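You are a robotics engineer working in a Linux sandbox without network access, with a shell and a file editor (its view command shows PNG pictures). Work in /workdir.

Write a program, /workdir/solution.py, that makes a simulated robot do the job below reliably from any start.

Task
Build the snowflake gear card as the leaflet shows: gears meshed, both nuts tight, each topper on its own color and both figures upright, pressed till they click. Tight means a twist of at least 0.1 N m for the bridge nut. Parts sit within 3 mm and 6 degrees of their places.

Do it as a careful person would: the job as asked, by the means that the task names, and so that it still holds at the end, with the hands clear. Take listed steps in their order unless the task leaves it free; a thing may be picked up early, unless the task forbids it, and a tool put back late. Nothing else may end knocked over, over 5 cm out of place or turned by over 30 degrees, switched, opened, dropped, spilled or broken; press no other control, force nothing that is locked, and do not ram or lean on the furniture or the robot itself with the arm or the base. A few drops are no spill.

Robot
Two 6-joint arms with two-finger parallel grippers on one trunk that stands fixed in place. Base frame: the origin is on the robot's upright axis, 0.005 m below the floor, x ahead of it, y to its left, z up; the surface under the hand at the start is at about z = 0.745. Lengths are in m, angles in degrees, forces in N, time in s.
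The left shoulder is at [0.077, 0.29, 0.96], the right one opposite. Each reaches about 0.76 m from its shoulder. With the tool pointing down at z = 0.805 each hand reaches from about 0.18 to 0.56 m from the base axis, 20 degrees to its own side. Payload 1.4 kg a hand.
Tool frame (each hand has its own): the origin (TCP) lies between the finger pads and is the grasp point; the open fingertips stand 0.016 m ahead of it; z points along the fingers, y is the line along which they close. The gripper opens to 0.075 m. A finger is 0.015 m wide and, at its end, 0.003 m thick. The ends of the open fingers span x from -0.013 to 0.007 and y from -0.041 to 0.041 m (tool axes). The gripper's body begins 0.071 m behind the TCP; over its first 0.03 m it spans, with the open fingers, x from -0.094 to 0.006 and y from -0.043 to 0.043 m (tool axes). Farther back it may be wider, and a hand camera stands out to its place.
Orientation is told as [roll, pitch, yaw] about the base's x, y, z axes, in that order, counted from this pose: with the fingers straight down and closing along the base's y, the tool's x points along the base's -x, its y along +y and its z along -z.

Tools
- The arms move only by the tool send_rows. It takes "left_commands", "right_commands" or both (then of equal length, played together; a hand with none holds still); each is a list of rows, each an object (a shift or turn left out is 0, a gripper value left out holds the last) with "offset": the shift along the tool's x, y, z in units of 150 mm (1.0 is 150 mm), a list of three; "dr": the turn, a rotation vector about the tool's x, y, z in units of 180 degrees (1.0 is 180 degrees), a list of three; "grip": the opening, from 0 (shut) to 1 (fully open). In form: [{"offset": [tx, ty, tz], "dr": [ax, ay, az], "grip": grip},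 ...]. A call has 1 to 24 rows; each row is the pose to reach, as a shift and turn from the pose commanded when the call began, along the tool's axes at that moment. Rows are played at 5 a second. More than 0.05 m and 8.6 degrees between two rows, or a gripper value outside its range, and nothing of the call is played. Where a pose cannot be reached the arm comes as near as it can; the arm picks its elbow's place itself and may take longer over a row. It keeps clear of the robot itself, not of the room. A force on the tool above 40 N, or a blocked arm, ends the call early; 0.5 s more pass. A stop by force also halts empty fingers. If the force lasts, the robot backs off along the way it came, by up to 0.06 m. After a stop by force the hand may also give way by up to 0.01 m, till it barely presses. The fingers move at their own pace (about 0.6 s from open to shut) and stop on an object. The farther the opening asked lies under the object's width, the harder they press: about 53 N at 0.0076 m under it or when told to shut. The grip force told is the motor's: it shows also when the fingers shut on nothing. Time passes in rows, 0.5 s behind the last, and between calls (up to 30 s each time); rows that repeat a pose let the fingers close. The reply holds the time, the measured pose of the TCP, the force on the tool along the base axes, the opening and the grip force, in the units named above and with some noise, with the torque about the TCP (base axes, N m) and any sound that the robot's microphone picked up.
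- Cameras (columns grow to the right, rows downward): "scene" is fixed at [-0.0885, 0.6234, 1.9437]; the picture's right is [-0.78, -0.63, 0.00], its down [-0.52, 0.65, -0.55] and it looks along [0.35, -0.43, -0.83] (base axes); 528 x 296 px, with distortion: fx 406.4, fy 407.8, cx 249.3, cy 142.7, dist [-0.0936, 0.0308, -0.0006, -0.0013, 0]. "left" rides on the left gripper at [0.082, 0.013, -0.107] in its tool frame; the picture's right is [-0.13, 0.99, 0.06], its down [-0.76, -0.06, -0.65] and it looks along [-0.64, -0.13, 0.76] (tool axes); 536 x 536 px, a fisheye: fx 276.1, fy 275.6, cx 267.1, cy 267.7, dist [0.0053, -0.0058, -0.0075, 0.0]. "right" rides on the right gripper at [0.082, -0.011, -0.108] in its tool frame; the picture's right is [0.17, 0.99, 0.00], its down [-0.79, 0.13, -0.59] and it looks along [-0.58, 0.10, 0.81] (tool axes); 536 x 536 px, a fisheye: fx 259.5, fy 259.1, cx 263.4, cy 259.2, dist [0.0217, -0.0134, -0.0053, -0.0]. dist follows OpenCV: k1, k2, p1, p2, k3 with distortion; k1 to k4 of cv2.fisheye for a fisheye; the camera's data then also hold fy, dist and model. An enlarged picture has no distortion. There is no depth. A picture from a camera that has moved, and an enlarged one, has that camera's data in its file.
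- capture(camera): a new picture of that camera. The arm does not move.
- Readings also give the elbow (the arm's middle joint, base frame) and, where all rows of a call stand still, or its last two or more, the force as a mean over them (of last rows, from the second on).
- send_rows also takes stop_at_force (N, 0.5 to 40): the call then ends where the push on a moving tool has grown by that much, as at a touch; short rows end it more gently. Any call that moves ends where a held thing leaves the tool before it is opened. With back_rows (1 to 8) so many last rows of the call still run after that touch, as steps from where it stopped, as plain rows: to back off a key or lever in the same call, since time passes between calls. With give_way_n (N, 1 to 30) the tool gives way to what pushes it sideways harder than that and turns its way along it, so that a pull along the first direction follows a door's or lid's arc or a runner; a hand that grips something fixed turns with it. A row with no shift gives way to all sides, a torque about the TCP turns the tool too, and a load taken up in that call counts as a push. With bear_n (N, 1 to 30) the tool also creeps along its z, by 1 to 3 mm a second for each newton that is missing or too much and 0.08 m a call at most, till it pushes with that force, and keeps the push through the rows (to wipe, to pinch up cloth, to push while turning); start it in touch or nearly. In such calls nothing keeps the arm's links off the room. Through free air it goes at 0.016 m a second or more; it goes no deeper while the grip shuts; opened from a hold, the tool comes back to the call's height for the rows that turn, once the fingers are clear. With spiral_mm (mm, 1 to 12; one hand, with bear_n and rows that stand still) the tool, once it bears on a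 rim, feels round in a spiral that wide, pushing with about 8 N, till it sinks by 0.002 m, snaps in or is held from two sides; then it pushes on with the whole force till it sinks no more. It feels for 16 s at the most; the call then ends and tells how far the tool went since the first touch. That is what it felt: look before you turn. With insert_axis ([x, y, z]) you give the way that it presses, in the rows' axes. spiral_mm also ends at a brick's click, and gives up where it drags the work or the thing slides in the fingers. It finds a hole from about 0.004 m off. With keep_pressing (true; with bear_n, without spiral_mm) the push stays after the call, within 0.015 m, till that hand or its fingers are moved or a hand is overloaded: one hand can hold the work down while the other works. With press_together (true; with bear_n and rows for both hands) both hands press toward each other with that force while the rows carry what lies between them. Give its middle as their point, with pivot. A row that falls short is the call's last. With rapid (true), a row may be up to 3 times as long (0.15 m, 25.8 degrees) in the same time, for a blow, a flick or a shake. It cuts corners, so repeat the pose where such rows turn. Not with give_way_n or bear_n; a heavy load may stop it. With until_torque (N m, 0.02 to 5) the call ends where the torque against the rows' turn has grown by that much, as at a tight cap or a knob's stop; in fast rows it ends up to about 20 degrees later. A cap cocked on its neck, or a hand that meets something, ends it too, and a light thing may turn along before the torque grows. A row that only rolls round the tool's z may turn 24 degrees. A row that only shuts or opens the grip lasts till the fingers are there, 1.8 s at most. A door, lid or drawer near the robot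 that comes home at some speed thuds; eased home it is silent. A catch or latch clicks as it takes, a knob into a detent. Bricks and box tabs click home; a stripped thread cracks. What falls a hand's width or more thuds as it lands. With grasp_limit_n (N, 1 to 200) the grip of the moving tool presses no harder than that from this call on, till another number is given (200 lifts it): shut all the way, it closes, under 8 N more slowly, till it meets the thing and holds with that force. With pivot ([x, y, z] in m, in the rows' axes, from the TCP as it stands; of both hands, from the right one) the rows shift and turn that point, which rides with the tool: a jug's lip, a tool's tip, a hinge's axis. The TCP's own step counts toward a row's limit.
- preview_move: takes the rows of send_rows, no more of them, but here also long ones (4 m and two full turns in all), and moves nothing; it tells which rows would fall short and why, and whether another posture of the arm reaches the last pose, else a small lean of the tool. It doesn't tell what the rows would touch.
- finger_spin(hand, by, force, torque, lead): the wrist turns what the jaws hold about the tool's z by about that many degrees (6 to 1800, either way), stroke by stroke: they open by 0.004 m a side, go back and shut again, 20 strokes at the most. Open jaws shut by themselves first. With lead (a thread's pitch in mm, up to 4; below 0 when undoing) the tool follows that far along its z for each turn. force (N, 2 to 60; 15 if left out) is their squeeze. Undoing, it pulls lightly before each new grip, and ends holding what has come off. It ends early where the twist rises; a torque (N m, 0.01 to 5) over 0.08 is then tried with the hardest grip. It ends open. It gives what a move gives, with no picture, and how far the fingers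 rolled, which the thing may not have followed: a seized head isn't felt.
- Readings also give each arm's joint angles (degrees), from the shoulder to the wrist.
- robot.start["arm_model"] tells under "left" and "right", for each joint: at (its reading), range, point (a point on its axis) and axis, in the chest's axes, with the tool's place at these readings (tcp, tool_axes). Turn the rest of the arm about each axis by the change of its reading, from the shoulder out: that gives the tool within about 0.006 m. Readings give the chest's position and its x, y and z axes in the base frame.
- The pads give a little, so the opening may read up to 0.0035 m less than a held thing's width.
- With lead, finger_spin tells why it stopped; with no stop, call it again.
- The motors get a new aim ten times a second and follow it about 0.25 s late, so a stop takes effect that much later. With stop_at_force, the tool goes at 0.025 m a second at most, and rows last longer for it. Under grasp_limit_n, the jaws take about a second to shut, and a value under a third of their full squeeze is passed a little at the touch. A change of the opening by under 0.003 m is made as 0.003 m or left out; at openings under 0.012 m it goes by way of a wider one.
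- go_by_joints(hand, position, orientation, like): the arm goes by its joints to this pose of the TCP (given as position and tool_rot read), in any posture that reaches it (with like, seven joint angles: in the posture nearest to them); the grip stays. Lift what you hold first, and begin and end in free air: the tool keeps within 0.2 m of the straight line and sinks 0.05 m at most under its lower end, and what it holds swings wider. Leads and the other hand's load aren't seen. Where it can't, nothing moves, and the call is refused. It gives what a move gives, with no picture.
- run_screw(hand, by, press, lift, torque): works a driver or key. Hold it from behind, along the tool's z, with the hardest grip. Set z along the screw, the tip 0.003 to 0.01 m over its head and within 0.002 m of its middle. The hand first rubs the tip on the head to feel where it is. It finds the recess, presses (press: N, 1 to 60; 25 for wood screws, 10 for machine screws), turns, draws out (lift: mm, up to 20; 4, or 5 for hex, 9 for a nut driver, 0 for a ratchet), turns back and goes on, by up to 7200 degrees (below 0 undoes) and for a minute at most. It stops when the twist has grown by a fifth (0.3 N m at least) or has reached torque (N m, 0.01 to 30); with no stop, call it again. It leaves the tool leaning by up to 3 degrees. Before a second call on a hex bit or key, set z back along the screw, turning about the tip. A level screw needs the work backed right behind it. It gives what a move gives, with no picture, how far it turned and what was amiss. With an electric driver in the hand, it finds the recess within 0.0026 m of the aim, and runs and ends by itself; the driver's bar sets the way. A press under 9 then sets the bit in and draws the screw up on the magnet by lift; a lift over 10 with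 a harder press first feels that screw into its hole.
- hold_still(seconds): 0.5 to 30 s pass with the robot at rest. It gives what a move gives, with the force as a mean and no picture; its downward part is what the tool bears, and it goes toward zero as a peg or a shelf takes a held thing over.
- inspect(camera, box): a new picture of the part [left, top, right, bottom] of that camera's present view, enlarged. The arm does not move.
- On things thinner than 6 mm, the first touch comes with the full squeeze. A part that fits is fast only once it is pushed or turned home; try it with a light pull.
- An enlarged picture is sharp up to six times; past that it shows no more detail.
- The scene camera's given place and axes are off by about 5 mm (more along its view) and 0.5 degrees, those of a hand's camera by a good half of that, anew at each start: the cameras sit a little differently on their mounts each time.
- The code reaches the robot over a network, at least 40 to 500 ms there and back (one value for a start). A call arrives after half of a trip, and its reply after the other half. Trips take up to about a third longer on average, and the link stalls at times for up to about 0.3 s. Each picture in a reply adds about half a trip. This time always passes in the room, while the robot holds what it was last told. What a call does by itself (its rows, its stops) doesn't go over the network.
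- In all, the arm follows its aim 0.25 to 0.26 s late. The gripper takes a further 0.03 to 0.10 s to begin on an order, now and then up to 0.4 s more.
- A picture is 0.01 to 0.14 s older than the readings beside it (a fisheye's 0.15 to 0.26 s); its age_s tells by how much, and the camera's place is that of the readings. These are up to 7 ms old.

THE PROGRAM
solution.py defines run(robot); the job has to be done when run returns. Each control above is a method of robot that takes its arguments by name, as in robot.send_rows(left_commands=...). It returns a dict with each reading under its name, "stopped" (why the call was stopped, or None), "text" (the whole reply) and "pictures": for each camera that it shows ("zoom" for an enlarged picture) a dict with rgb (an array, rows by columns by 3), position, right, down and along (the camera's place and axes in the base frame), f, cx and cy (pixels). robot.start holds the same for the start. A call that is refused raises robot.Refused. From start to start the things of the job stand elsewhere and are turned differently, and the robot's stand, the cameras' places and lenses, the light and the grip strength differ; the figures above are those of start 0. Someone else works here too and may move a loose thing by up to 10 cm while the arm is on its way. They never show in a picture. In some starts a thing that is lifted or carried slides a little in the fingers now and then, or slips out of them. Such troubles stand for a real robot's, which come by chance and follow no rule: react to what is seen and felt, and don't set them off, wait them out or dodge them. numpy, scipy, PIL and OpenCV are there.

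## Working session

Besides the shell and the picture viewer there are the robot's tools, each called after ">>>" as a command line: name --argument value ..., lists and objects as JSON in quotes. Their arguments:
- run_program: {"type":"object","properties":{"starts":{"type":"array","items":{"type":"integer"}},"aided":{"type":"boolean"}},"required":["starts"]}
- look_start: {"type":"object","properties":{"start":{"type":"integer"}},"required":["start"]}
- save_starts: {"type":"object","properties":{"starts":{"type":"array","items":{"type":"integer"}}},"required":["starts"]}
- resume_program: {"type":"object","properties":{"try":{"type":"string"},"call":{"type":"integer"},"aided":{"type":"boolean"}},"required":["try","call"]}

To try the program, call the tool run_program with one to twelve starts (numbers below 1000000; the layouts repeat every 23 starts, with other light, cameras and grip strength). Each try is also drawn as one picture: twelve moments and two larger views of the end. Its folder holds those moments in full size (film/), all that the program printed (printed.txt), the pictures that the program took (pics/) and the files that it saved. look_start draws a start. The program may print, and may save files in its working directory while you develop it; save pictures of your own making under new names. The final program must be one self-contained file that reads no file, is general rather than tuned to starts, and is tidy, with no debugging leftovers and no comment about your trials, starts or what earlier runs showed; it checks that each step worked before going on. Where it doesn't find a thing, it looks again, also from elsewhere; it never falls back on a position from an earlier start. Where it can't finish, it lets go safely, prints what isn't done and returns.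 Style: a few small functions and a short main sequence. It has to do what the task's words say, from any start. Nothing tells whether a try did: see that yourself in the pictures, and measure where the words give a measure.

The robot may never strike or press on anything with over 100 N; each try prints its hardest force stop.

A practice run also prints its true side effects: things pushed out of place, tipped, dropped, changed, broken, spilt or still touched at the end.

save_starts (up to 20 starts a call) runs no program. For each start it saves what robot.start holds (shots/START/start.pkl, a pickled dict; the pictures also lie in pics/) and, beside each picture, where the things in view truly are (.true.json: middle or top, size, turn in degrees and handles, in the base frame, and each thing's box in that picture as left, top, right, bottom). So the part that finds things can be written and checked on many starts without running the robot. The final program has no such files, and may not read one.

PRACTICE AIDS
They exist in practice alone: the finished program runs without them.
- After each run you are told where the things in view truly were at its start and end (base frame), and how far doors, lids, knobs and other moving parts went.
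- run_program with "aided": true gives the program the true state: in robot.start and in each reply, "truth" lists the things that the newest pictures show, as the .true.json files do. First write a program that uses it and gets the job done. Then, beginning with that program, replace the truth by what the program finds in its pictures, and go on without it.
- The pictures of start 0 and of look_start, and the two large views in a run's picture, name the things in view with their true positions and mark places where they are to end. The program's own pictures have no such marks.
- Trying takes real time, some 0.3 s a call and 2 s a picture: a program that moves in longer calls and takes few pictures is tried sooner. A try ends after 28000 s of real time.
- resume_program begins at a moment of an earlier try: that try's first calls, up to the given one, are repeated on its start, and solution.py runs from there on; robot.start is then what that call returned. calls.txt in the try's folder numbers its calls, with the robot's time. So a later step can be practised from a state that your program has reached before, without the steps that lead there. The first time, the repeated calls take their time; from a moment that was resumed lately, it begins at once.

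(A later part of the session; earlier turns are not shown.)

```bash
cd /workdir; cat src/c_*.py src/d_*.py
```

```text
# ---------------------------------------------------------------- the kit, in its own units

COLOURS = ["red", "green", "yellow", "blue", "pink", "teal"]
TINTS = [.95 + .08j, -.45 - .38j, .2 - .8j, -.25 + .36j, .32 + .08j, -.6 - .03j]
TEETH = [11, 17, 12, 18, 13, 15]
PINS = [(-68.24, 26.42), (-42.59, 14), (-15.84, 26.42), (12.03, 14), (40.95, 26.42), (66.64, 14)]
STUDS = [(-98.5, 20.2), (98.5, 20.2)]
PEGS = [(-66, -31.05), (66, -31.05)]
NUT_SEAT, TOPPER_SEAT = 12.4, 15.4
HEADINGS = np.arange(0, 360, 15) * DEG
MUG_PRINT = [(-13.9, 11.5), (-14.8, 10.7), (-15.5, 9.3), (-15.5, 4.2), (-13.5, -5.6), (-13.1, -10), (-12.4, -10.8),
             (-11.5, -11.4), (-9.4, -12.2), (-4.9, -12.9), (-.1, -12.8), (3.8, -12.1), (6.3, -11.1), (7.3, -10),
             (7.4, -8.2), (9.5, -7.7), (11.4, -6.6), (13.2, -5), (14.5, -3), (14.9, -1.5), (14.9, .2), (14.4, 2.1),
             (13.5, 3.6), (12.5, 4.5), (11.4, 4.9), (9.8, 5), (9.8, 8.5), (9.6, 9.9), (8.7, 11.1), (7, 12.2),
             (4.6, 13.1), (1.6, 13.8), (-1.5, 14.1), (-5, 14.1), (-8.3, 13.7), (-12.1, 12.6)]
MAN_PRINT = [(-2.7, 16.6), (-2.7, 14.4), (-4.1, 13.7), (-5.5, 12.4), (-6.5, 10.8), (-6.8, 9.1), (-6.7, 7.2),
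             (-5.8, 5.3), (-3.9, 3.5), (-9.6, 2.4), (-10.8, 1.2), (-11, -.4), (-10.3, -1.6), (-8.9, -2.5), (-5.8, -1.9),
             (-5.5, -5.3), (-7.8, -11), (-7.3, -11.1), (-7.5, -13.1), (-6.6, -14.8), (-5.1, -15.5), (-3.4, -15.3),
             (-2.2, -14), (-1.3, -11), (.8, -11), (1.9, -14.4), (3.4, -15.4), (5.1, -15.4), (6.6, -14.3), (7.1, -12.8),
             (6.8, -11.1), (7.4, -11), (5, -5.3), (5.2, -1.8), (7.7, -2.4), (9.1, -2.2), (10.3, -1), (10.4, .6),
             (9.8, 1.8), (8.8, 2.5), (3.3, 3.5), (5.2, 5.3), (6, 7.3), (6.2, 9.5), (5.4, 11.7), (6.5, 11.1),
             (6.4, 16.6), (2.8, 14.5), (2.1, 15), (.8, 14.6)]


class Kind(Shape):
    """A kind of part, described upright.

    mark: the middle of the edges that it is known by; period: the turn after which it looks the same;
    bars: the least match and share of edges that a find needs; solids: its body, as in `gap`;
    holds: where the fingertips take it (x, y, z, heading, width, what speaks against it);
    slide: the heights over its seat at which it meets its pin, and down to which it slides freely.
    """

    def __init__(self, name, edges, posts=(), *, mark=(0, 0, 0), period=2 * np.pi, bars=(), solids, holds=(), slide=(), count=1):
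        super().__init__(edges, posts)
        self.name, self.mark, self.period, self.bars = name, np.array(mark), period, np.array(bars)
        self.solids, self.holds, self.slide, self.count, self.lies = solids, np.array(holds), np.array(slide), count, [self]
        self.radius, self.height = norm(self.edges[:, :2], axis=1).max(), self.edges[:, 2].max()
        around = self.edges - np.r_[mark, np.zeros(6)]
        self.pattern = around[(abs(around[:, 2]) < .5) & (norm(around[:, :2], axis=1) < 30)]

    def outline(self, eye):
        """The edges that it is known by, as spots and weights of an edge field."""
        return self.pattern[:, :2] @ (1, 1j), (self.pattern[:, 3:5] @ (1, 1j)) ** 2 / len(self.pattern)


class Fallen(Kind):
    """A kind of part as it lies when it has fallen over.

    lie: the pose in which its shape from below then is; righted: a pose from which it settles upright or on its rim.
    """

    def __init__(self, kind, how, below, lie, righted, **traits):
        self.below, self.lie, self.righted = below, lie, righted @ inv(lie)
        super().__init__(f"{kind.name} {how}", [self.laid(below.edges)], slide=[0], **traits)
        self.pattern, self.lies = self.edges[:, :3] - self.mark, kind.lies
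        kind.lies.append(self)

    def laid(self, samples):
        return np.c_[apply(self.lie, samples[:, :3]), samples[:, 3:6] @ self.lie[:3, :3].T, samples[:, 6:]]

    def seen_from(self, eye):
        return self.laid(self.below.seen_from(apply(inv(self.lie), eye)))

    def outline(self, eye):
        """Its edges as they are seen from eye. Edge on, it looks like any straight edge and is not sought."""
        samples, flat = self.seen_from(eye + self.mark), (1, 1j, -eye[:2] @ (1, 1j) / eye[2])
        weights, facing = (samples[:, 3:6] @ flat) ** 2, abs(self.lie[:3, 2] @ eye) > .25 * norm(eye)
        return (samples[:, :3] - self.mark) @ flat, facing * weights / abs(weights).sum()


def all_round(z, width):
    return [(0, 0, z, heading, width, 0) for heading in HEADINGS]


def snow_line(u):
    return -10.5 + 3.15 * np.cos(u * 3 * np.pi / 220)


def card_kind():
    rim, u = rectangle(110, 52.57, 0, DARKER, 1.5), np.linspace(108, -108, 140)
    rim[rim[:, 1] > -10.5, 6:] = (.7, 0, -.7)
    posts = [(*at, radius, 0, top) for spots, radius, top in ((PINS, 1.93, 9.6), (STUDS, 2.3, 22.2), (PEGS, 2.65, 4)) for at in spots]
    return Kind("card", [rim, polyline(np.c_[u, snow_line(u)], 0, (-.7, -.7, 0), 2, False)],
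                solids=[(0, 0, 0, -9, -2, 110, 52.57)] + posts)


def gear_kind(colour, teeth):
    flank = teeth + np.array([-2.45 + 1.53j, .15 + 1.29j, 2 + .56j])
    rim = np.outer(np.exp(2j * np.pi * np.arange(teeth) / teeth), np.r_[flank.conj(), flank[::-1]]).ravel()
    return Kind(colour + " gear", [polyline(rim, 4.75, step=.9), circle(2.72, 15.2, step=.4), circle(2.03, 19.1, step=.4)],
                [(0, 0, 4.65, 4.75, 14.2), (0, 0, 2.72, 15.2, 18.4)], mark=(0, 0, 4.75), period=2 * np.pi / teeth,
                bars=(.22, .62), solids=[(0, 0, teeth + 2, 0, 4.75), (0, 0, 4.65, 0, 19.1)], holds=all_round(5.8, 9.3),
                slide=(9.6, 0))


def topper_kind():
    forks = [4.66 + np.array([1.3, 2.7]) * np.exp(.82j * side) for side in (1, -1)]
    strokes = [np.multiply(stroke, np.exp(1j * n * np.pi / 3))[::way]
               for stroke in [(1, 3.6), (6, 8.2)] + forks for n in range(6) for way in (1, -1)]
    flake = [polyline(ends - .41j * np.sign(np.diff(ends)), 8.9, DARKER, .9, False) for ends in strokes]
    return Kind("topper", flake + [circle(10.3, 8.73, step=.7), circle(10.45, 4.05, step=.7)], [(0, 0, 10.45, 4.05, 8.72)],
                mark=(0, 0, 8.9), period=np.pi / 3, bars=(.28, .53), solids=[(0, 0, 10.45, 0, 8.9)], holds=all_round(2.8, 20.9),
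                slide=(3.7, .9), count=6)


def strip_kind():
    star = -84.05 + np.tile((6.18j, 2.68j), 5) * np.exp(1j * np.arange(10) * np.pi / 5)
    holes = [circle(5.5, 3.1, ANY, (u, v - 20.2)) for u, v in PINS] + [circle(2.88, 3.1, ANY, (u, 0), .6) for u, _ in STUDS]
    return Kind("strip", [rectangle(108.6, 16.26, 3.1, DARKER, 2), polyline(star, 3.1, LIGHTER, .4)] + holes,
                mark=(-84, 0, 3.1), bars=(.42, .8), solids=[(0, 0, 0, 0, 3.1, 108.6, 16.26)],
                holds=[(u, 0, -3, heading, 32.5, (u / 20) ** 2) for u in range(-60, 61, 10) for heading in (0, np.pi)], slide=(12.9, 0))


def figure_kind(name, picture, solids, firm_headings):
    """A figure is its printed picture with a white border."""
    printed, holds = polyline(picture, 8.1, LIGHTER, .8), []
    edges = np.c_[printed[:, :3] + 1.2 * np.cross(printed[:, 3:6], Z), printed[:, 3:6], -printed[:, 6:]]
    edges = edges[KDTree(printed[:, :3]).query(edges[:, :3])[0] > 1.18]
    for heading in HEADINGS:
        along, across, _ = apply(frame(turn=-Z * heading), edges[:, :3]).T
        low, high = across[abs(along) < 6].min(), across[abs(along) < 6].max()
        middle = apply(frame(turn=Z * heading), (0, (low + high) / 2, 2.9))
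        holds.append((*middle, heading, high - low, 0 if round(heading / DEG) % 180 in firm_headings else 12))
    return Kind(name, [printed, edges], mark=(0, 0, 8.1), bars=(.5, .72), solids=solids, holds=holds, slide=(4, .9))


def from_below(kind):
    """A round part's hole and its tiers (radius, foot, top)."""
    hole, *tiers = {SPACER: [2.65, (6.2, 0, 9.3)], NUT: [2.55, (5.85, 0, 2.3), (9.19, 2.8, 8.8)],
                    TOPPER: [2.9, (6.2, 0, 4.1), (10.45, 4.05, 8.72)]}[kind]
    rings = [circle(radius, z) for radius, *ends in tiers for z in ends]
    return Shape([circle(hole, 0, DARKER, step=.4), *rings], [(0, 0, *tier) for tier in tiers])


def tipped(shape, angle, height=0):
    """The pose of a shape that is tipped about its x axis, that high over the ground."""
    pose = frame(turn=-X * angle * DEG) @ frame(-Z * np.mean(shape.posts[-1][3:]))
    return raised(pose, height - apply(pose, shape.edges[:, :3])[:, 2].min())


def on_face(kind, bars):
    below = from_below(kind)
    return Fallen(kind, "on its face", below, frame(Z * kind.height, X * np.pi), tipped(below, 100, 2), bars=bars,
                  mark=(0, 0, 5), period=0, solids=kind.solids, holds=all_round(.8, 2 * kind.radius))


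def on_rim(kind, bars):
    below, radius = from_below(kind), kind.radius
    whole = Shape([np.vstack([below.edges, kind.edges[kind.edges[:, 6:].any(1)][::2]]) * (np.arange(9) < 6)], below.posts)
    return Fallen(kind, "on its rim", whole, tipped(below, 90), tipped(below, 25, 2), bars=bars, mark=(0, 0, 1.3 * radius),
                  period=np.pi if kind is SPACER else 2 * np.pi, solids=[(0, 0, 0, 0, 2 * radius, radius, kind.height / 2)],
                  holds=[(0, 0, radius - 3, heading, 2 * radius, 0) for heading in (np.pi / 2, -np.pi / 2)])


GEARS = [gear_kind(*gear) for gear in zip(COLOURS, TEETH)]
CARD, TOPPER, STRIP = card_kind(), topper_kind(), strip_kind()
SPACER = Kind("spacer", [circle(6.2, 9.3, step=.4), circle(2.65, 9.3, LIGHTER, step=.25), circle(6.2, 0, step=.8)],
              [(0, 0, 6.2, 0, 9.29)], mark=(0, 0, 9.3), period=0, bars=(.45, .76), solids=[(0, 0, 6.2, 0, 9.3)],
              holds=all_round(2.6, 12.4), slide=(22.2, 0), count=2)
NUT = Kind("nut", [circle(8.74, 9.3, step=.4), circle(2.53, 9.3, LIGHTER, step=.2), circle(9.19, 2.5, step=.8)],
           [(0, 0, 9.19, 2.5, 8.8)], mark=(0, 0, 9.3), period=0, bars=(.5, .62), solids=[(0, 0, 9.3, 0, 9.3)],
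           holds=all_round(2.6, 18.6), slide=(9.8, 5.7), count=2)
MAN = figure_kind("gingerbread man", MAN_PRINT, [(0, 0, 3, 0, 8.1, 5.6, 14), (0, -.5, 3.5, 0, 8.1, 8.2, 0)], [90])
MUG = figure_kind("mug", MUG_PRINT, [(-2.6, 0, 6, 0, 8.1, 7.8, 8.6), (9.4, -1, 7, 0, 8.1)], [0, 90])
# Metal mirrors the dark hand over it, so that its hole may look lighter than its top.
BETWEEN_FINGERS = {kind: Shape([kind.edges * (np.arange(9) < 6)], kind.posts) for kind in (SPACER, NUT)}
FALLEN = [on_face(NUT, (.45, .6)), on_rim(NUT, (.4, .55)), on_face(TOPPER, (.5, .7)), on_rim(TOPPER, (.45, .65)),
          on_rim(SPACER, (.45, .6))]
SNAPPING = [TOPPER, MAN, MUG]
KINDS = [STRIP, *GEARS, MAN, MUG, TOPPER, NUT, SPACER]


# ---------------------------------------------------------------- finding things

def card_guess(shot, unit):
    """Where the card's blue sky over white snow best matches the picture (camera's frame)."""
    xs, ys, height = np.arange(250, 800, 3), np.arange(-350, 350, 3), 755
    flat, seen = shot.flattened(inv(shot.pose) @ frame(Z * height), xs, ys)
    red, green, blue = np.moveaxis(np.log(flat + 4), 2, 0)
    sky = np.clip((blue - red - .05) / .1, 0, 1) * seen
    snow = np.clip((green - 4.5) / .4, 0, 1) * (red - green < .12) * (1 - sky) * seen
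    x, y = np.meshgrid(*[np.arange(-60, 61) * 3 / unit] * 2)
    matches = []
    for angle in np.arange(-120, -59, 3) * DEG:
        u, v = x * np.cos(angle) + y * np.sin(angle), y * np.cos(angle) - x * np.sin(angle)
        inside, near = (abs(u) < 110) & (abs(v) < 52.57), (abs(u) < 125) & (abs(v) < 65)
        score = sum(cv2.filter2D(image, -1, np.float32(2 * (inside & area) - near), borderType=cv2.BORDER_CONSTANT)
                    for image, area in ((sky, v > snow_line(u)), (snow, v < snow_line(u))))
        _, best, _, (column, row) = cv2.minMaxLoc(score)
        matches.append((best, xs[column], ys[row], angle))
    _, x, y, angle = max(matches)
    return inv(shot.pose) @ frame((x, y, height), Z * angle)


def settle(shot, kind, pose, unit):
    """Fits a part that lies about there, level or leaning on something. Returns its pose and the share of edges met."""
    leans = [(0, 0, 0)] + [(size * np.cos(way), size * np.sin(way), 0) for size in (.25, .55) for way in np.arange(8) * np.pi / 4]
    camera, fits, spread = shot.pose, [], (9, 9, 2 + norm(kind.mark[:2]) / 4, .05, .05, .3)
    pixels = round(shot.focal[0] * unit / norm(camera[:3, 3] - pose[:3, 3]))
    for lean in leans:
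        guess = inv(camera) @ pose @ frame(kind.mark * unit, lean) @ frame(-kind.mark * unit)
        seen, share = fit(shot, kind, guess, unit, (4 + 2 * pixels, 3 + pixels, 3 + pixels // 2, 3, 2, 2), spread)
        fits.append((camera @ seen, share * (tilt(inv(guess) @ seen) < .4)))
        if not .3 < fits[0][1] < .9:
            break
    return max(fits, key=lambda found: found[1] - tilt(found[0]) / 4)


class Part:
    """A part as last seen. merit tells how sure the find is; tint is its colour as red + i blue, over green."""

    def __init__(self, kind, pose):
        self.kind, self.pose, self.merit, self.tint = kind, pose, 0, 0

    def off_colour(self, colour):
        ratio = np.log((self.tint + 1e-6) / TINTS[COLOURS.index(colour)])
        return np.hypot(ratio.real / 2, ratio.imag)

    @property
    def colour(self):
        return min(COLOURS, key=self.off_colour) if self.kind is TOPPER else None

    def doubt(self, colour):
        """How much worse a colour, if any, fits than the best."""
        return self.off_colour(colour) - self.off_colour(self.colour) if colour else 0

    def gap(self, points, unit):
        local, crank = apply(inv(self.pose), points) / unit, [(0, 0, 8.5, 0, 17.4)] * (self.colour == "red")
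        return np.min([gap(local, solid) for solid in self.kind.solids + crank], 0) * unit


def tint_of(shot, kind, pose, unit):
    radius = kind.solids[0][2] - (1.2 if kind is TOPPER else 5.5) if kind in GEARS + [TOPPER] else 4
    spots = np.vstack([kind.mark, circle(radius, kind.mark[2])[:, :3]])
    colours = np.log(shot.colours(shot.project(apply(inv(shot.pose) @ pose, spots * unit))[None])[0] + 10)
    red, green, blue = np.median(colours, 0) - (colours[0] if kind is TOPPER else 0)
    return red - green + 1j * (blue - green)


def in_view(shot, kind, pose, unit):
    return shot.shows(apply(inv(shot.pose) @ pose, (kind.pattern[:, :3] + kind.mark) * unit)).mean()


def leads(shot, kinds, plane, radius, unit):
    """Places on a plane that look like one of the kinds, best first: (match over the kind's bar, kind, pose)."""
    half, found = 4 * round(radius / unit / 4), []
    field, eye = edge_field(shot, plane, unit, half), (inv(plane) @ shot.pose)[:3, 3] / unit
    for kind in kinds:
        count = int(kind.period * norm(kind.pattern[:, :2], axis=1).mean() / 1.3) + 1
        score, angle = matches(field, lambda turn: kind.outline(apply(frame(turn=-Z * turn), eye)),
                               kind.period * np.linspace(-.5, .5, count, endpoint=False))
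        for row, column in np.argwhere((score == ndimage.maximum_filter(score, 9)) & (score > .7 * kind.bars[0])):
            pose = plane @ frame(unit * np.array([column - half, row - half, 0]), Z * angle[row, column])
            found.append((score[row, column] / kind.bars[0], kind, pose @ frame(-kind.mark * unit)))
    return sorted(found, key=lambda lead: -lead[0])


def in_line(shot, a, b, unit):
    """Whether two parts lie one behind the other in a picture."""
    near, far = (apply(inv(shot.pose) @ part.pose, part.kind.mark * unit) for part in (a, b))
    return norm(np.cross(near, far)) / norm(near) < 7 * unit


def same_place(a, b, unit):
    return norm(apply(a.pose, a.kind.mark * unit)[:2] - apply(b.pose, b.kind.mark * unit)[:2]) < 10 * unit


def recognise(shot, hints, unit, patience=2):
    """The parts that bear out these leads; gives a kind up after so many false ones."""
    parts, failed = [], []
    for match, kind, pose in hints:
        part = Part(kind, pose)
        taken = any(same_place(part, other, unit) for other in parts)
        if taken or failed.count(kind) == patience or in_view(shot, kind, pose, unit) < .8:
            continue
        part.pose, share = settle(shot, kind, pose, unit)
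        part.merit, part.tint = share - kind.bars[1], tint_of(shot, kind, part.pose, unit)
        miscoloured = kind in GEARS and part.off_colour(kind.name.split()[0]) > .8
        if part.merit <= max(0, 1 - match) / 4 or miscoloured:
            failed.append(kind)
        else:
            parts.append(part)
    return parts


MAP = np.arange(-160, 160) * 2.5


def edge_map(shots, plane):
    fields = np.array([edge_field(shot, plane, MAP[1] - MAP[0], len(MAP) // 2) for shot in shots])
    return fields.sum(0) / np.maximum(1, (fields != 0).sum(0))


def find_board(field):
    """The board under the card and its two rests, as solids in the map's frame."""
    def side(profile, about):
        return MAP[np.argmax(ndimage.gaussian_filter1d(profile, 1) * np.exp(-((MAP - about) / 30) ** 4))]

    left, right = (side(-field.real[abs(MAP + 40) < 170].mean(0), about) for about in (-355, 355))
    front, back = (side(field.real.mean(1), about) for about in (-206, 127))
    middle, half = np.array([left + right, front + back]) / 2, np.array([right - left, back - front]) / 2
    return [(*middle, 0, -20, 0, *half)] + [(*(middle + half * (x, -.69)), 1, -20, 9, 4.3, 35) for x in (-.3, .3)]


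def find_leaflet(field):
    """The line on which the leaflet stands: its pose in the map's frame, and half its length."""
    found, rows, middle = [], abs(MAP - 175) < 35, len(MAP) // 2
    for angle in np.arange(-18, 18, .5):
        line = ndimage.rotate((field * np.exp(-2j * angle * DEG)).real, angle, reshape=False, order=1)[rows] - .35
        left, right = np.cumsum(line[:, middle::-1], 1)[:, :126], np.cumsum(line[:, middle:], 1)[:, :126]
        found += zip(left.max(1) + right.max(1) - MAP[rows] / 2, MAP[middle - left.argmax(1)],
                     MAP[middle + right.argmax(1)], MAP[rows], itertools.repeat(angle * DEG))
    _, left, right, away, angle = max(found)
    return frame(turn=Z * angle) @ frame(((left + right) / 2, away, 0)), (right - left) / 2


# ---------------------------------------------------------------- calibration

FINGER_OUTLINE = [[(6.5, 21.2, -46.7), (6.5, 9.5, -18.7)], [(6.5, 6.6, -8.7), (6.5, 3, 11.3)],
                  [(6.5, 2.2, 13.9), (6.5, 1, 13.9)], [(4.5, .1, 14.3), (-.5, .1, 14.3)],
                  [(-4.5, -.7, 11.3), (-29.5, -.65, -22.7)]]
USUAL_ERRORS = np.array([[0, -1, -.5, 0, 0, 0], [0, .9, 1.1, 1.2, 1.8, 0], [-.17, 0, 0, 0, -.07, -.05]]) * DEG
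ERROR_SPREAD = np.array([[1, .7, .7, 3, 2, 2], [.1, .4, .5, .6, .6, .1], [.03, .03, .03, .05, .03, .03]]) * DEG


def find_fingers(arm, shots):
    """Corrects the camera's place on the hand by the open fingers, which stand still in all pictures."""
    blend = Shot(arm.robot.start["pictures"][arm.name], arm)
    blend.rgb = np.mean([shot.rgb for shot in shots], 0).astype(np.uint8)
    fingers = Shape([polyline((np.add(line, Y * arm.width / 2) * (1, side, 1))[::side], change=LIGHTER,
                              step=norm(np.subtract(*line)) / 14, closed=False)
                     for line in FINGER_OUTLINE for side in (1, -1)])
    fits = [fit(blend, fingers, frame(shift) @ inv(arm.told_mount), 1, (14, 10, 6, 4, 2, 2), (6, 6, 6, 1e-4, 1e-4, 1e-4), True)
            for shift in itertools.product((-4, 4), (-4, 0, 4), [0])]
    arm.mount = inv(max(fits, key=lambda found: found[1])[0])


def set_errors(arm, mount, x):
    """Gives the arm the errors x, each counted in its usual spread."""
    arm.errors, arm.drift = USUAL_ERRORS + ERROR_SPREAD * x[:18].reshape(3, 6), np.zeros(3)
    arm.drift = (arm.chain(MID_POSTURE, False) - arm.true_pose(MID_POSTURE))[:3, 3] + 5 * x[18:21]
    arm.mount, arm.fade = frame(turn=x[21:24] * .3 * DEG) @ mount, 48 * np.exp(x[24] / 4)


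def solve_errors(arms, views, unit):
    """Fits the arms' errors, the card's pose and its size to views (shot, card's pose in the camera's frame)."""
    mounts, first = [arm.mount for arm in arms], views[0][0].pose @ views[0][1]

    def card(x):
        return frame(first[:3, 3] + 5 * x[:3], Z * (yaw(first) + x[3] * DEG))

    @functools.lru_cache(4)
    def arm_misses(n, x):
        set_errors(arms[n], mounts[n], (x := np.array(x))[5:])
        gaps = inv(card(x)) @ [shot.pose @ frame(seen[:3, 3] * x[4] / 100) @ seen for shot, seen in views if shot.arm is arms[n]]
        return np.c_[gaps[:, :3, 3] / .6, Rotation.from_matrix(gaps[:, :3, :3]).as_rotvec() / (.15 * DEG)]

    def misses(x):
        return np.vstack([arm_misses(n, (*x[:5], *own)) for n, own in enumerate(x[5:].reshape(2, -1))])

    x = np.zeros(55)
    for loss, scale in (("soft_l1", 20), ("cauchy", 3)):
        x = optimize.least_squares(lambda x: np.r_[misses(x).ravel(), x[5:]], x, loss=loss, f_scale=scale,
                                   max_nfev=15, ftol=.003, x_scale=10).x
    arm_misses.cache_clear()
    return card(x), unit * (1 + x[4] / 100), norm(misses(x)[:, :3], axis=1) * .6
```

```bash
cd /workdir; cat src/e_*.py src/f_*.py
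```

```text
# ---------------------------------------------------------------- the work place

def hand_points(arm, opening):
    """Points on the fingers, the gripper's body and the camera, in the tool's frame."""
    points = []
    for z in (15, 11, 6, 0, -8, -18, -30, -45, -60):
        back, thick = np.interp(z, (-60, 15), (-60, -3)), np.interp(z, (-70, -47, -19, 11), (25, 21, 9.5, 3))
        points += [(x, side * (opening / 2 + y), z) for x in np.linspace(back, 7, 4) for y in (0, thick) for side in (1, -1)]
    for z, half in ((-71, 43), (-130, 48)):
        points += itertools.product((6, -44, -94), (-half, 0, half), [z])
    points += [*itertools.product([-97], range(-42, 43, 14), [-66]), *itertools.product((-10, -80), (-35, 35), (-180, -240))]
    ball = np.array([way for way in itertools.product((-1, 0, 1), repeat=3) if any(way)])
    return np.vstack([points, apply(arm.mount, -12 * Z) + 25 * ball / norm(ball, axis=1, keepdims=True)])


def gap(points, solid):
    """How far points lie outside an upright cylinder (x, y, radius, foot, top), stretched by a half length and width."""
    x, y, radius, foot, top, *stretch = solid
    flat = abs(points[..., :2] - (x, y)) - (stretch or 0)
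    side = norm(np.maximum(flat, 0), axis=-1) + np.minimum(flat.max(-1), 0) - radius
    return np.maximum(side, np.maximum(foot - points[..., 2], points[..., 2] - top))


def body_gap(arm, poses):
    """How far a hand stays from the robot's mounting plate and shoulders, truly and as the robot reads it."""
    q = arm.solve(hand_pose((240, 100 * arm.side, 800), 0, 0))
    misread = max(0, (arm.true_pose(q) - arm.chain(q, False))[0, 3])
    balls = apply_each(poses, np.array([(-11, 18, -53), (-11, -18, -53), (-73, 38, -72), (-73, -38, -72), apply(arm.mount, -20 * Z)]))
    solids = [(0, 0, 0, 800, PLATE_TOP, PLATE_FRONT - 13 + misread, 520), (60, 300, 62, 800, 1000), (60, -300, 62, 800, 1000)]
    return np.min([gap(balls, solid) - (62, 62, 42, 42, 38) for solid in solids], (0, -1))


def parking_pose(arm):
    return hand_pose((300, 420 * arm.side, 960), 25 * DEG * arm.side, 0)


def overview_pose(arm, step=0):
    return hand_pose((400 + 10 * step, (60 - 10 * step) * arm.side, 930), -25 * DEG * arm.side, 20 * DEG)


class Bench:
    """The arms, the card and the parts, as far as they are known."""

    def __init__(self, robot):
        self.robot, self.arms, self.working = robot, [Arm(robot, "left"), Arm(robot, "right")], None
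        self.card, self.unit = None, 1.3
        self.board, self.leaflet, self.mishaps = None, None, 0
        self.loose, self.built, self.load = [], {}, None      # built: each fitted part's pose on the card
        self.arms[0].partner, self.arms[1].partner = self.arms[::-1]

    def from_leaflet(self, points):
        """How far points lie beside the leaflet, and how far in front of it."""
        foot, half = self.leaflet or (self.card @ frame(Y * 150), 285)
        local = apply(inv(foot @ frame(Y * -8, X * -15 * DEG)), points)
        return abs(local[..., 0]) - half, -local[..., 1]

    def elbow_room(self, arm, poses, opening=75):
        """How far the hand keeps off the leaflet and the robot's body at each pose."""
        leaflet = np.maximum(*self.from_leaflet(apply_each(poses, hand_points(arm, opening)))).min(-1)
        return np.minimum(leaflet + 5, body_gap(arm, poses))

    def clearance(self, points, but=None):
        """How far each set of points stays from all things but one. It may brush the board."""
        plane, solids = self.board
        low = points[..., 2] < plane[2, 3] + 65
        near, gaps = points[low], np.full(low.shape, 20.)
        found = [gap(apply(inv(plane), near) + 3.5 * Z, solid) for solid in solids] + [near[:, 2] - plane[2, 3] + 9.5]
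        for part in [Part(CARD, self.card), *self.loose, *self.built]:
            if part is not but:
                close = abs(near[:, :2] - part.pose[:2, 3]).max(1) < (170 if part.kind in (CARD, STRIP) else 45)
                found[0][close] = np.minimum(found[0][close], part.gap(near[close], self.unit))
        gaps[low] = np.min(found, 0)
        return gaps.min(-1)

    def park(self, arm):
        self.swing(arm, parking_pose(arm))

    def swing(self, arm, pose, load=np.zeros((0, 3)), **options):
        """Moves the hand, and the points of its load, over all things and round the leaflet and the robot's body."""
        body = np.vstack([hand_points(arm, max(arm.width, options.get("opening", 0))), load])

        def dodge(step):
            step = raised(step, max(0, self.card[2, 3] + self.headroom() - apply(step, body)[:, 2].min()))
            beside, in_front = self.from_leaflet(apply(step, body))
            back = np.max((10 - in_front)[beside < 25], initial=0)
            forth = max(0, 15 - body_gap(arm, step), *(PLATE_FRONT + 10 - apply(step, load)[:, 0]))
            return frame(X * forth - self.card[:3, 1] * back) @ step

        arm.swing(pose, dodge if self.card is not None else np.array, **options)

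    def headroom(self):
        return 12 + self.unit * (33 if any(part.kind is TOPPER for part in self.built) else 23)

    def travel(self, arm, pose, **options):
        if self.working not in (None, arm):
            self.park(self.working)
        self.working = arm
        self.swing(arm, pose, **options)

    def nearest_arm(self, point):
        return min(self.arms, key=lambda arm: norm(arm.shoulder - point))

    def overlook(self, arm, point, distance, turn=0, lean=0, ahead=8 * DEG):
        """Points the camera at a point, from as near the given lean and turn (from the arm's direction) as it can."""
        toward = np.arctan2(*(point - arm.shoulder)[1::-1])
        sight = frame(-arm.mount[:3, 3] * (1, 0, 1) - distance * np.array([-np.sin(ahead), 0, np.cos(ahead)]))
        changes = sorted(itertools.product(range(-90, 91, 10), range(-50, 60, 5)), key=lambda c: np.hypot(c[0] / 2, c[1]))
        poses = np.array([hand_pose(point, toward + turn + a * DEG, lean + b * DEG) for a, b in changes]) @ sight
        poses = poses[(arm.margin(poses) > 3 * DEG) & (self.elbow_room(arm, poses) > 10)
                      & (apply_each(poses, hand_points(arm, 75))[..., 2].min(-1) > self.card[2, 3] + 50)]
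        if not len(poses):
            raise Trouble("no place to look from")
        self.travel(arm, poses[past_plate(point - 20 * X, (poses @ arm.mount)[:, :3, 3]).argmax()], opening=75)

    def card_in_view(self, shot):
        """The card's edges that no part hides in a picture."""
        if self.load:
            self.load.part.pose = self.load.arm.pose @ self.load.held
        points = apply(self.card, CARD.edges[:, None, :3] * self.unit)
        rays = points + (shot.pose[:3, 3] - points) * np.linspace(0, .8, 50)[:, None] ** 2
        hidden = np.zeros(len(points), bool)
        for part in [*self.loose, *self.built]:
            close = norm(rays - part.pose[:3, 3], axis=2).min(1) < (part.kind.radius + part.kind.height) * self.unit
            hidden[close] |= part.gap(rays[close], self.unit).min(1) < 2
        return Shape([CARD.edges[~hidden]])

    def see_card(self, arm):
        """Takes the card's pose anew from where the arm stands. Tells whether it was seen."""
        shot, fits = arm.look(), []
        edges = self.card_in_view(shot)
        for reaches, known in (((6,), True), ((24, 16, 12, 8), True), ((24, 16, 12, 8), False)):
            guess = inv(shot.pose) @ self.card if known else card_guess(shot, self.unit)
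            fits.append(fit(shot, edges, guess, self.unit, reaches + (4, 2, 2), (9, 9, 3, .02, .02, .1)))
            if fits[-1][1] > .9:
                break
        seen, share = max(fits, key=lambda found: found[1])
        LOG("  card %.2f %d" % (share, len(fits)), (inv(self.card) @ shot.pose @ seen)[:3, 3], "tilt %.1f" % (tilt(shot.pose @ seen) / DEG))
        if share > .65:
            self.card = shot.pose @ seen
            for part, place in self.built.items():
                part.pose = self.card @ place
        return share > .65

    def find_card(self, arm):
        if not self.see_card(arm):
            raise Trouble("the card is not to be seen")

    def add(self, part, place):
        self.loose.remove(part)
        self.built[part], part.pose = place, self.card @ place

    def lacking(self, kind):
        return kind.count - sum(part.kind is kind for part in self.built)

    def wanted(self):
        return [kind for kind in KINDS if self.lacking(kind)]

    def spot(self, shot, point, radius):
        """The loose parts that a picture shows around a point."""
        hints = [(match, kind, pose) for match, kind, pose in leads(shot, self.wanted(), frame(point), radius, self.unit)
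                 if max(self.from_leaflet(pose[:3, 3])) > 0
                 and not any(part.kind is kind and in_line(shot, part, Part(kind, pose), self.unit) for part in self.built)]
        return recognise(shot, hints, self.unit)

    def suspects(self, shot, point, kinds):
        """What may be a fallen part in a picture, on the board or on top of other things."""
        known = [*self.built, *(part for part in self.loose if part.kind in KINDS and part.merit > .1)]
        plane, (_, *rests) = self.board
        for kind, *shift in itertools.product(kinds, (-45, 45), (-45, 45), (8, 26)):
            hints = [(match, kind, pose) for match, _, pose in leads(shot, [kind], frame(point + shift), 70, self.unit)[:12]
                     if not any(in_line(shot, part, Part(kind, pose), self.unit) for part in known)
                     and min(max(self.from_leaflet(pose[:3, 3])), *(gap((inv(plane) @ pose)[:3, 3], rest) for rest in rests)) > 0]
            yield from recognise(shot, hints, self.unit)

    def learn(self, parts):
        """Notes parts. Of several in one place the first counts, with the fullest colour, since gloss pales it."""
        known = []
        for part in (parts := parts + self.loose):
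            if not any(same_place(part, other, self.unit) for other in known):
                part.tint = max((other.tint for other in parts if other.kind is part.kind and same_place(part, other, self.unit)), key=abs)
                known.append(part)
        self.loose = known


def survey(bench, turn=0):
    """Looks the table over, piece by piece. Returns the pictures and where they were aimed."""
    views = []
    for arm in bench.arms:
        for n, u in enumerate((70, 210, 350)):
            for v in (-190, -55, 80, 210)[::(-1) ** n]:
                point = apply(bench.card, (-u * arm.side, v, 2))
                with contextlib.suppress(Trouble):
                    bench.overlook(arm, point, 300, turn, abs(turn) * .4)
                    views.append((arm.zoom(point, 105), point))
    if bench.board is None:
        plane = raised(bench.card, -4.65 * bench.unit)
        field = edge_map([shot for shot, _ in views], plane)
        foot, half = find_leaflet(field)
        bench.board, bench.leaflet = (plane, find_board(field)), (plane @ foot, half)
    bench.learn(sorted((part for view in views for part in bench.spot(*view, 135)), key=lambda part: -part.merit))
    LOG("SURVEY", [(p.kind.name, p.colour) for p in bench.loose if p.merit < .1], {k.name: n for k in bench.wanted() if (n := sum(p.kind is k for p in [*bench.loose, *bench.built]) - k.count)}, [p.colour for p in bench.loose if p.colour])
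    return views


def calibrate(bench):
    """Finds the card, and from many views of it its size and how each arm truly moves."""
    for arm in bench.arms:
        arm.resync(arm.solve(parking_pose(arm)))
    views = []
    for arm in bench.arms:
        shots = []
        for n, (u, distance, turn, lean, ahead) in enumerate(CARD_VIEWS):
            if bench.card is None:
                bench.travel(arm, overview_pose(arm, n))
            else:
                point = apply(bench.card, X * u * arm.side)
                bench.overlook(arm, point, distance, turn * DEG * arm.side, lean * DEG, ahead * DEG)
            shots.append(shot := arm.look())
            guesses = [card_guess(shot, bench.unit)] + ([] if bench.card is None else [inv(shot.pose) @ bench.card])
            seen, share = max((fit(shot, CARD, guess, bench.unit, (24, 16, 12, 8, 4, 2, 2))
                               for guess in guesses), key=lambda found: found[1])
            if share > .6 and tilt(shot.pose @ seen) < 12 * DEG:
                views.append((shot, seen))
                bench.card = frame((shot.pose @ seen)[:3, 3], Z * yaw(shot.pose @ seen))
        find_fingers(arm, shots)
    if len(views) < len(CARD_VIEWS):
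        raise Trouble("the card is not to be seen")
    bench.card, bench.unit, misses = solve_errors(bench.arms, views, bench.unit)
    LOG("CALIBRATED", bench.unit, bench.card[:3, 3], len(views), np.sort(misses)[[len(misses) // 2, -3, -1]])
    if np.percentile(misses, 80) > 4:
        raise Trouble("the views of the card disagree")


CARD_VIEWS = [(0, 300, 0, 20, 10), (0, 280, 0, 0, 5), (-60, 260, 50, 0, 10), (-60, 240, -50, 0, 10), (-90, 220, 0, 0, 20),
              (-60, 200, 30, 25, 22), (-20, 200, 0, 30, 20), (20, 210, -20, 35, 18), (-40, 210, -50, 30, 15),
              (-60, 240, -80, 15, 10), (-80, 240, 80, 10, 10), (30, 240, 20, 20, 15)]



# ---------------------------------------------------------------- choosing grips

LEANS = np.arange(-30, 46, 5) * DEG
LEAN_COSTS = ((LEANS / DEG - 10) / 15) ** 2
EVASIONS = [(0, 0), (2.5, 0), (2.5, 8), (2.5, -8)]  # mm higher, degrees of roll
PLAY = 3.5       # mm between each open finger and the part
PAD_GIVE = 1.7   # mm by which the opening reads less than a held part's width
STOP_COST = 4    # the cost of putting a part down and taking it anew
TIGHT_SPOT = 70  # the cost of a pose in which the hand may graze something


@functools.lru_cache(None)
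def grips(kind, unit):
    """Poses of the hand in a part's frame, by hold and by lean and evasion; and what speaks against each."""
    poses, costs = [], []
    fussy = 2.5 if kind in (STRIP, MAN, MUG) else 1
    for (x, y, z, heading, _, cost), (lean, lean_cost), (rise, roll) in itertools.product(kind.holds, zip(LEANS, LEAN_COSTS), EVASIONS):
        contact = min(2 + lean / DEG / 8, 7)
        corner = max((edge - contact) * np.sin(lean) for edge in (-3, 7))
        poses.append(hand_pose((x * unit, y * unit, z * unit + corner + rise), heading, lean, roll * DEG) @ frame((-contact, 0, -15)))
        costs.append(cost + fussy * (lean_cost + .6 * rise + 2.5 * abs(roll)))
    return np.reshape(poses, (len(kind.holds), -1, 4, 4)), np.reshape(costs, (len(kind.holds), -1))


def view_blocked(bench, arm, poses, part):
    """At which poses of a hand other things stand between its camera and the part at its fingertips."""
    return bench.clearance(apply_each(poses, np.linspace(arm.mount[:3, 3], 10 * Z, 16)[1:-4]), part) < 2


def awkwardness(bench, arm, poses, part=None):
    """What speaks against each pose of a hand that is around a part, or shut; infinite where it is impossible."""
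    opening = part.kind.holds[:, 4].max() * bench.unit + 2 * PLAY if part else 0
    margin = np.minimum(arm.margin(poses), arm.margin(raised(poses, 40)))
    cost, usable = np.full(margin.shape, np.inf), margin > DEG
    poses = poses[usable]
    q, air = arm.solve_roughly(poses) / DEG, np.minimum(bench.elbow_room(arm, poses, opening), body_gap(arm, raised(poses, 30)))
    room = bench.clearance(apply_each(poses, hand_points(arm, opening)), part)
    in_sight = past_plate(poses[:, :3, 3] - 12 * X, raised(poses @ arm.mount, 30)[:, :3, 3])
    posture = (6 * DEG / margin[usable]) ** 2 + ((q[:, [0, 4, 5]] / (80, 45, 150)) ** 2).sum(1) + (np.minimum(q[:, 2] + 25, 0) / 12) ** 2
    limits = (20 / air + 12 * (arm.margin(frame((15, 0, 40)) @ poses) < 0)) * (1 + bench.mishaps)
    crowding = 6 * np.clip(1 - room / 5.5, 0, 2) ** 2 + TIGHT_SPOT * (room < -1) + 4 * view_blocked(bench, arm, poses, part)
    askew = 150 * poses[:, 2, 1] ** 2 if part and part.kind in FALLEN else 0
    cost[usable] = np.where((air > .5) & (room > -3) & in_sight, posture + limits + crowding + askew, np.inf)
    return cost


def grip_costs(bench, part, pose):
    """The awkwardness of each arm's grips on a part at a pose."""
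    return np.array([awkwardness(bench, arm, pose @ grips(part.kind, bench.unit)[0], part) for arm in bench.arms])


def carry_costs(bench, part, taking, setting):
    """What speaks against carrying a part by each grip. A round part may be set down turned any way."""
    if part.kind in GEARS:
        setting = np.max([np.roll(setting, n, 1) for n in (-1, 0, 1)], 0)
    if part.kind.period < np.pi:
        setting = setting.min(1, keepdims=True)
    return grips(part.kind, bench.unit)[1] + taking + setting


def best_grip(bench, part, goal):
    """The best way to carry a part to a goal: cost, arm, the hand's pose in the part's frame, the part's width there."""
    costs = carry_costs(bench, part, grip_costs(bench, part, part.pose), grip_costs(bench, part, goal))
    change = 4 * bench.mishaps * np.random.default_rng(bench.mishaps).random((*costs.shape[:2], 1))
    side, hold, lean = np.unravel_index((costs + change).argmin(), costs.shape)
    return costs.min(), bench.arms[side], grips(part.kind, bench.unit)[0][hold, lean], part.kind.holds[hold, 4] * bench.unit


def free_places(bench, part):
    """Poses at which there is room for a part, its middle well on the board."""
    plane, (board, *_) = bench.board
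    grid = np.array(list(itertools.product(range(-160, 161, 8), range(-40, 41, 8), [1])))
    places = plane @ [frame((u, v, 0), Z * turn) for u in range(-330, 331, 30) for v in range(-190, 111, 30)
                      if gap(np.array([u, v, 0]), (*board[:3], -99, 99, *board[5:])) < -35
                      for turn in (HEADINGS[u // 30 % 2::2] if part.kind.period > np.pi or part.kind in FALLEN else [0])]
    footprints = apply_each(places, grid[Part(part.kind, frame()).gap(grid, bench.unit) < 10])
    free = (bench.clearance(footprints, part) > 3) & (bench.from_leaflet(footprints)[1].min(1) > 10)
    return np.random.default_rng(len(bench.loose)).permutation(places[free & (footprints[..., 0].min(1) > PLATE_FRONT + 10)])


def best_stop(bench, part, goal=None):
    """The best place to put a part down, out of the way or as the first of one or two stops before a goal: cost, pose."""
    def leg(taking, setting):
        return carry_costs(bench, part, taking, setting).min()

    here = grip_costs(bench, part, part.pose)
    ideal = np.zeros_like(here)
    there = ideal if goal is None else grip_costs(bench, part, goal)
    if goal is not None and leg(here, there) <= leg(here, ideal) + leg(ideal, there) + 2 * STOP_COST:
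        return np.inf, None
    places = free_places(bench, part)[:150 if part.kind is STRIP else 60]
    stops = [grip_costs(bench, part, place) for place in places]
    costs = np.array([leg(here, stop) + STOP_COST for stop in stops])
    last = np.array([leg(stop, there) for stop in stops])
    costs += [min(direct, *(leg(stop, stops[n]) + STOP_COST + last[n] for n in last.argsort()[:20]))
              for stop, direct in zip(stops, last)]
    return min([(np.inf, None), *zip(costs, places)], key=lambda stop: stop[0])


def tipping_place(bench, part):
    """Where a fallen part is best turned over: the place, and the pose in which it is let go there."""
    places, here, costs = free_places(bench, part)[:120], grip_costs(bench, part, part.pose), []
    goals = places @ frame(part.kind.righted[:3, 3] * bench.unit, rotvec(part.kind.righted))
    for place, goal in zip(places, goals):
        taking = np.minimum(here, grip_costs(bench, part, place) + 4 * STOP_COST)
        costs.append(carry_costs(bench, part, taking, grip_costs(bench, part, goal)).min())
    LOG("TIPPING", np.sort(costs)[:4], places[np.argmin(costs)][:3, 3], "yaw %.0f" % (yaw(places[np.argmin(costs)]) / DEG))
    return places[np.argmin(costs)], goals[np.argmin(costs)]


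def neighbours(bench, part, rises):
    """The other loose parts, nearest first, by their gap to this one when it is raised: (gap, part)."""
    points = apply(part.pose, part.kind.edges[:, :3] * bench.unit)[:, None] + np.outer(rises, Z)
    return sorted(((other.gap(points, bench.unit).min(), other) for other in bench.loose if other is not part), key=lambda found: found[0])


def widest_stroke(bench, arm, nut):
    """A grip on a nut from which it can be turned clockwise a long way, and how far that is."""
    poses, ways = grips(NUT, bench.unit)[0][:, ::len(EVASIONS)], []
    costs = awkwardness(bench, arm, nut.pose @ poses, nut) + LEAN_COSTS
    for steps in range(3, 13):
        worst = np.max([np.roll(costs, n, 0) for n in range(steps + 1)], 0)
        ways.append((worst.min() + 60 / steps, poses.reshape(-1, 4, 4)[worst.argmin()], steps * HEADINGS[1]))
    cost, grip, span = min(ways, key=lambda way: way[0])
    LOG("STROKE PLAN %.1f" % cost, "lean %.0f span %.0f" % (np.arcsin(-grip[2, 0]) / DEG, span / DEG))
    if cost == np.inf:
        raise Trouble("the nut is out of reach")
    return grip, span


def holding_pose(bench, arm, swept):
    """Where on the card shut fingertips can hold it down, away from the points that the other hand sweeps."""
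    poses = np.array([hand_pose(np.array([-arm.side * u, -38, 0]) * bench.unit, heading, lean) @ frame((-6, 0, -15))
                      for u in (45, 90) for heading in HEADINGS for lean in LEANS])
    room = KDTree(swept).query(apply_each(bench.card @ poses, hand_points(arm, 0)))[0].min(-1)
    costs = awkwardness(bench, arm, bench.card @ poses) + np.resize(LEAN_COSTS, len(poses)) + (60 / room) ** 4 + abs(poses[:, 0, 3]) / 30
    LOG("HOLD PLAN %.1f" % costs.min(), poses[costs.argmin()][:3, 3], "room %.0f" % room[costs.argmin()])
    if costs.min() == np.inf:
        raise Trouble("the card cannot be held")
    return poses[costs.argmin()]
```

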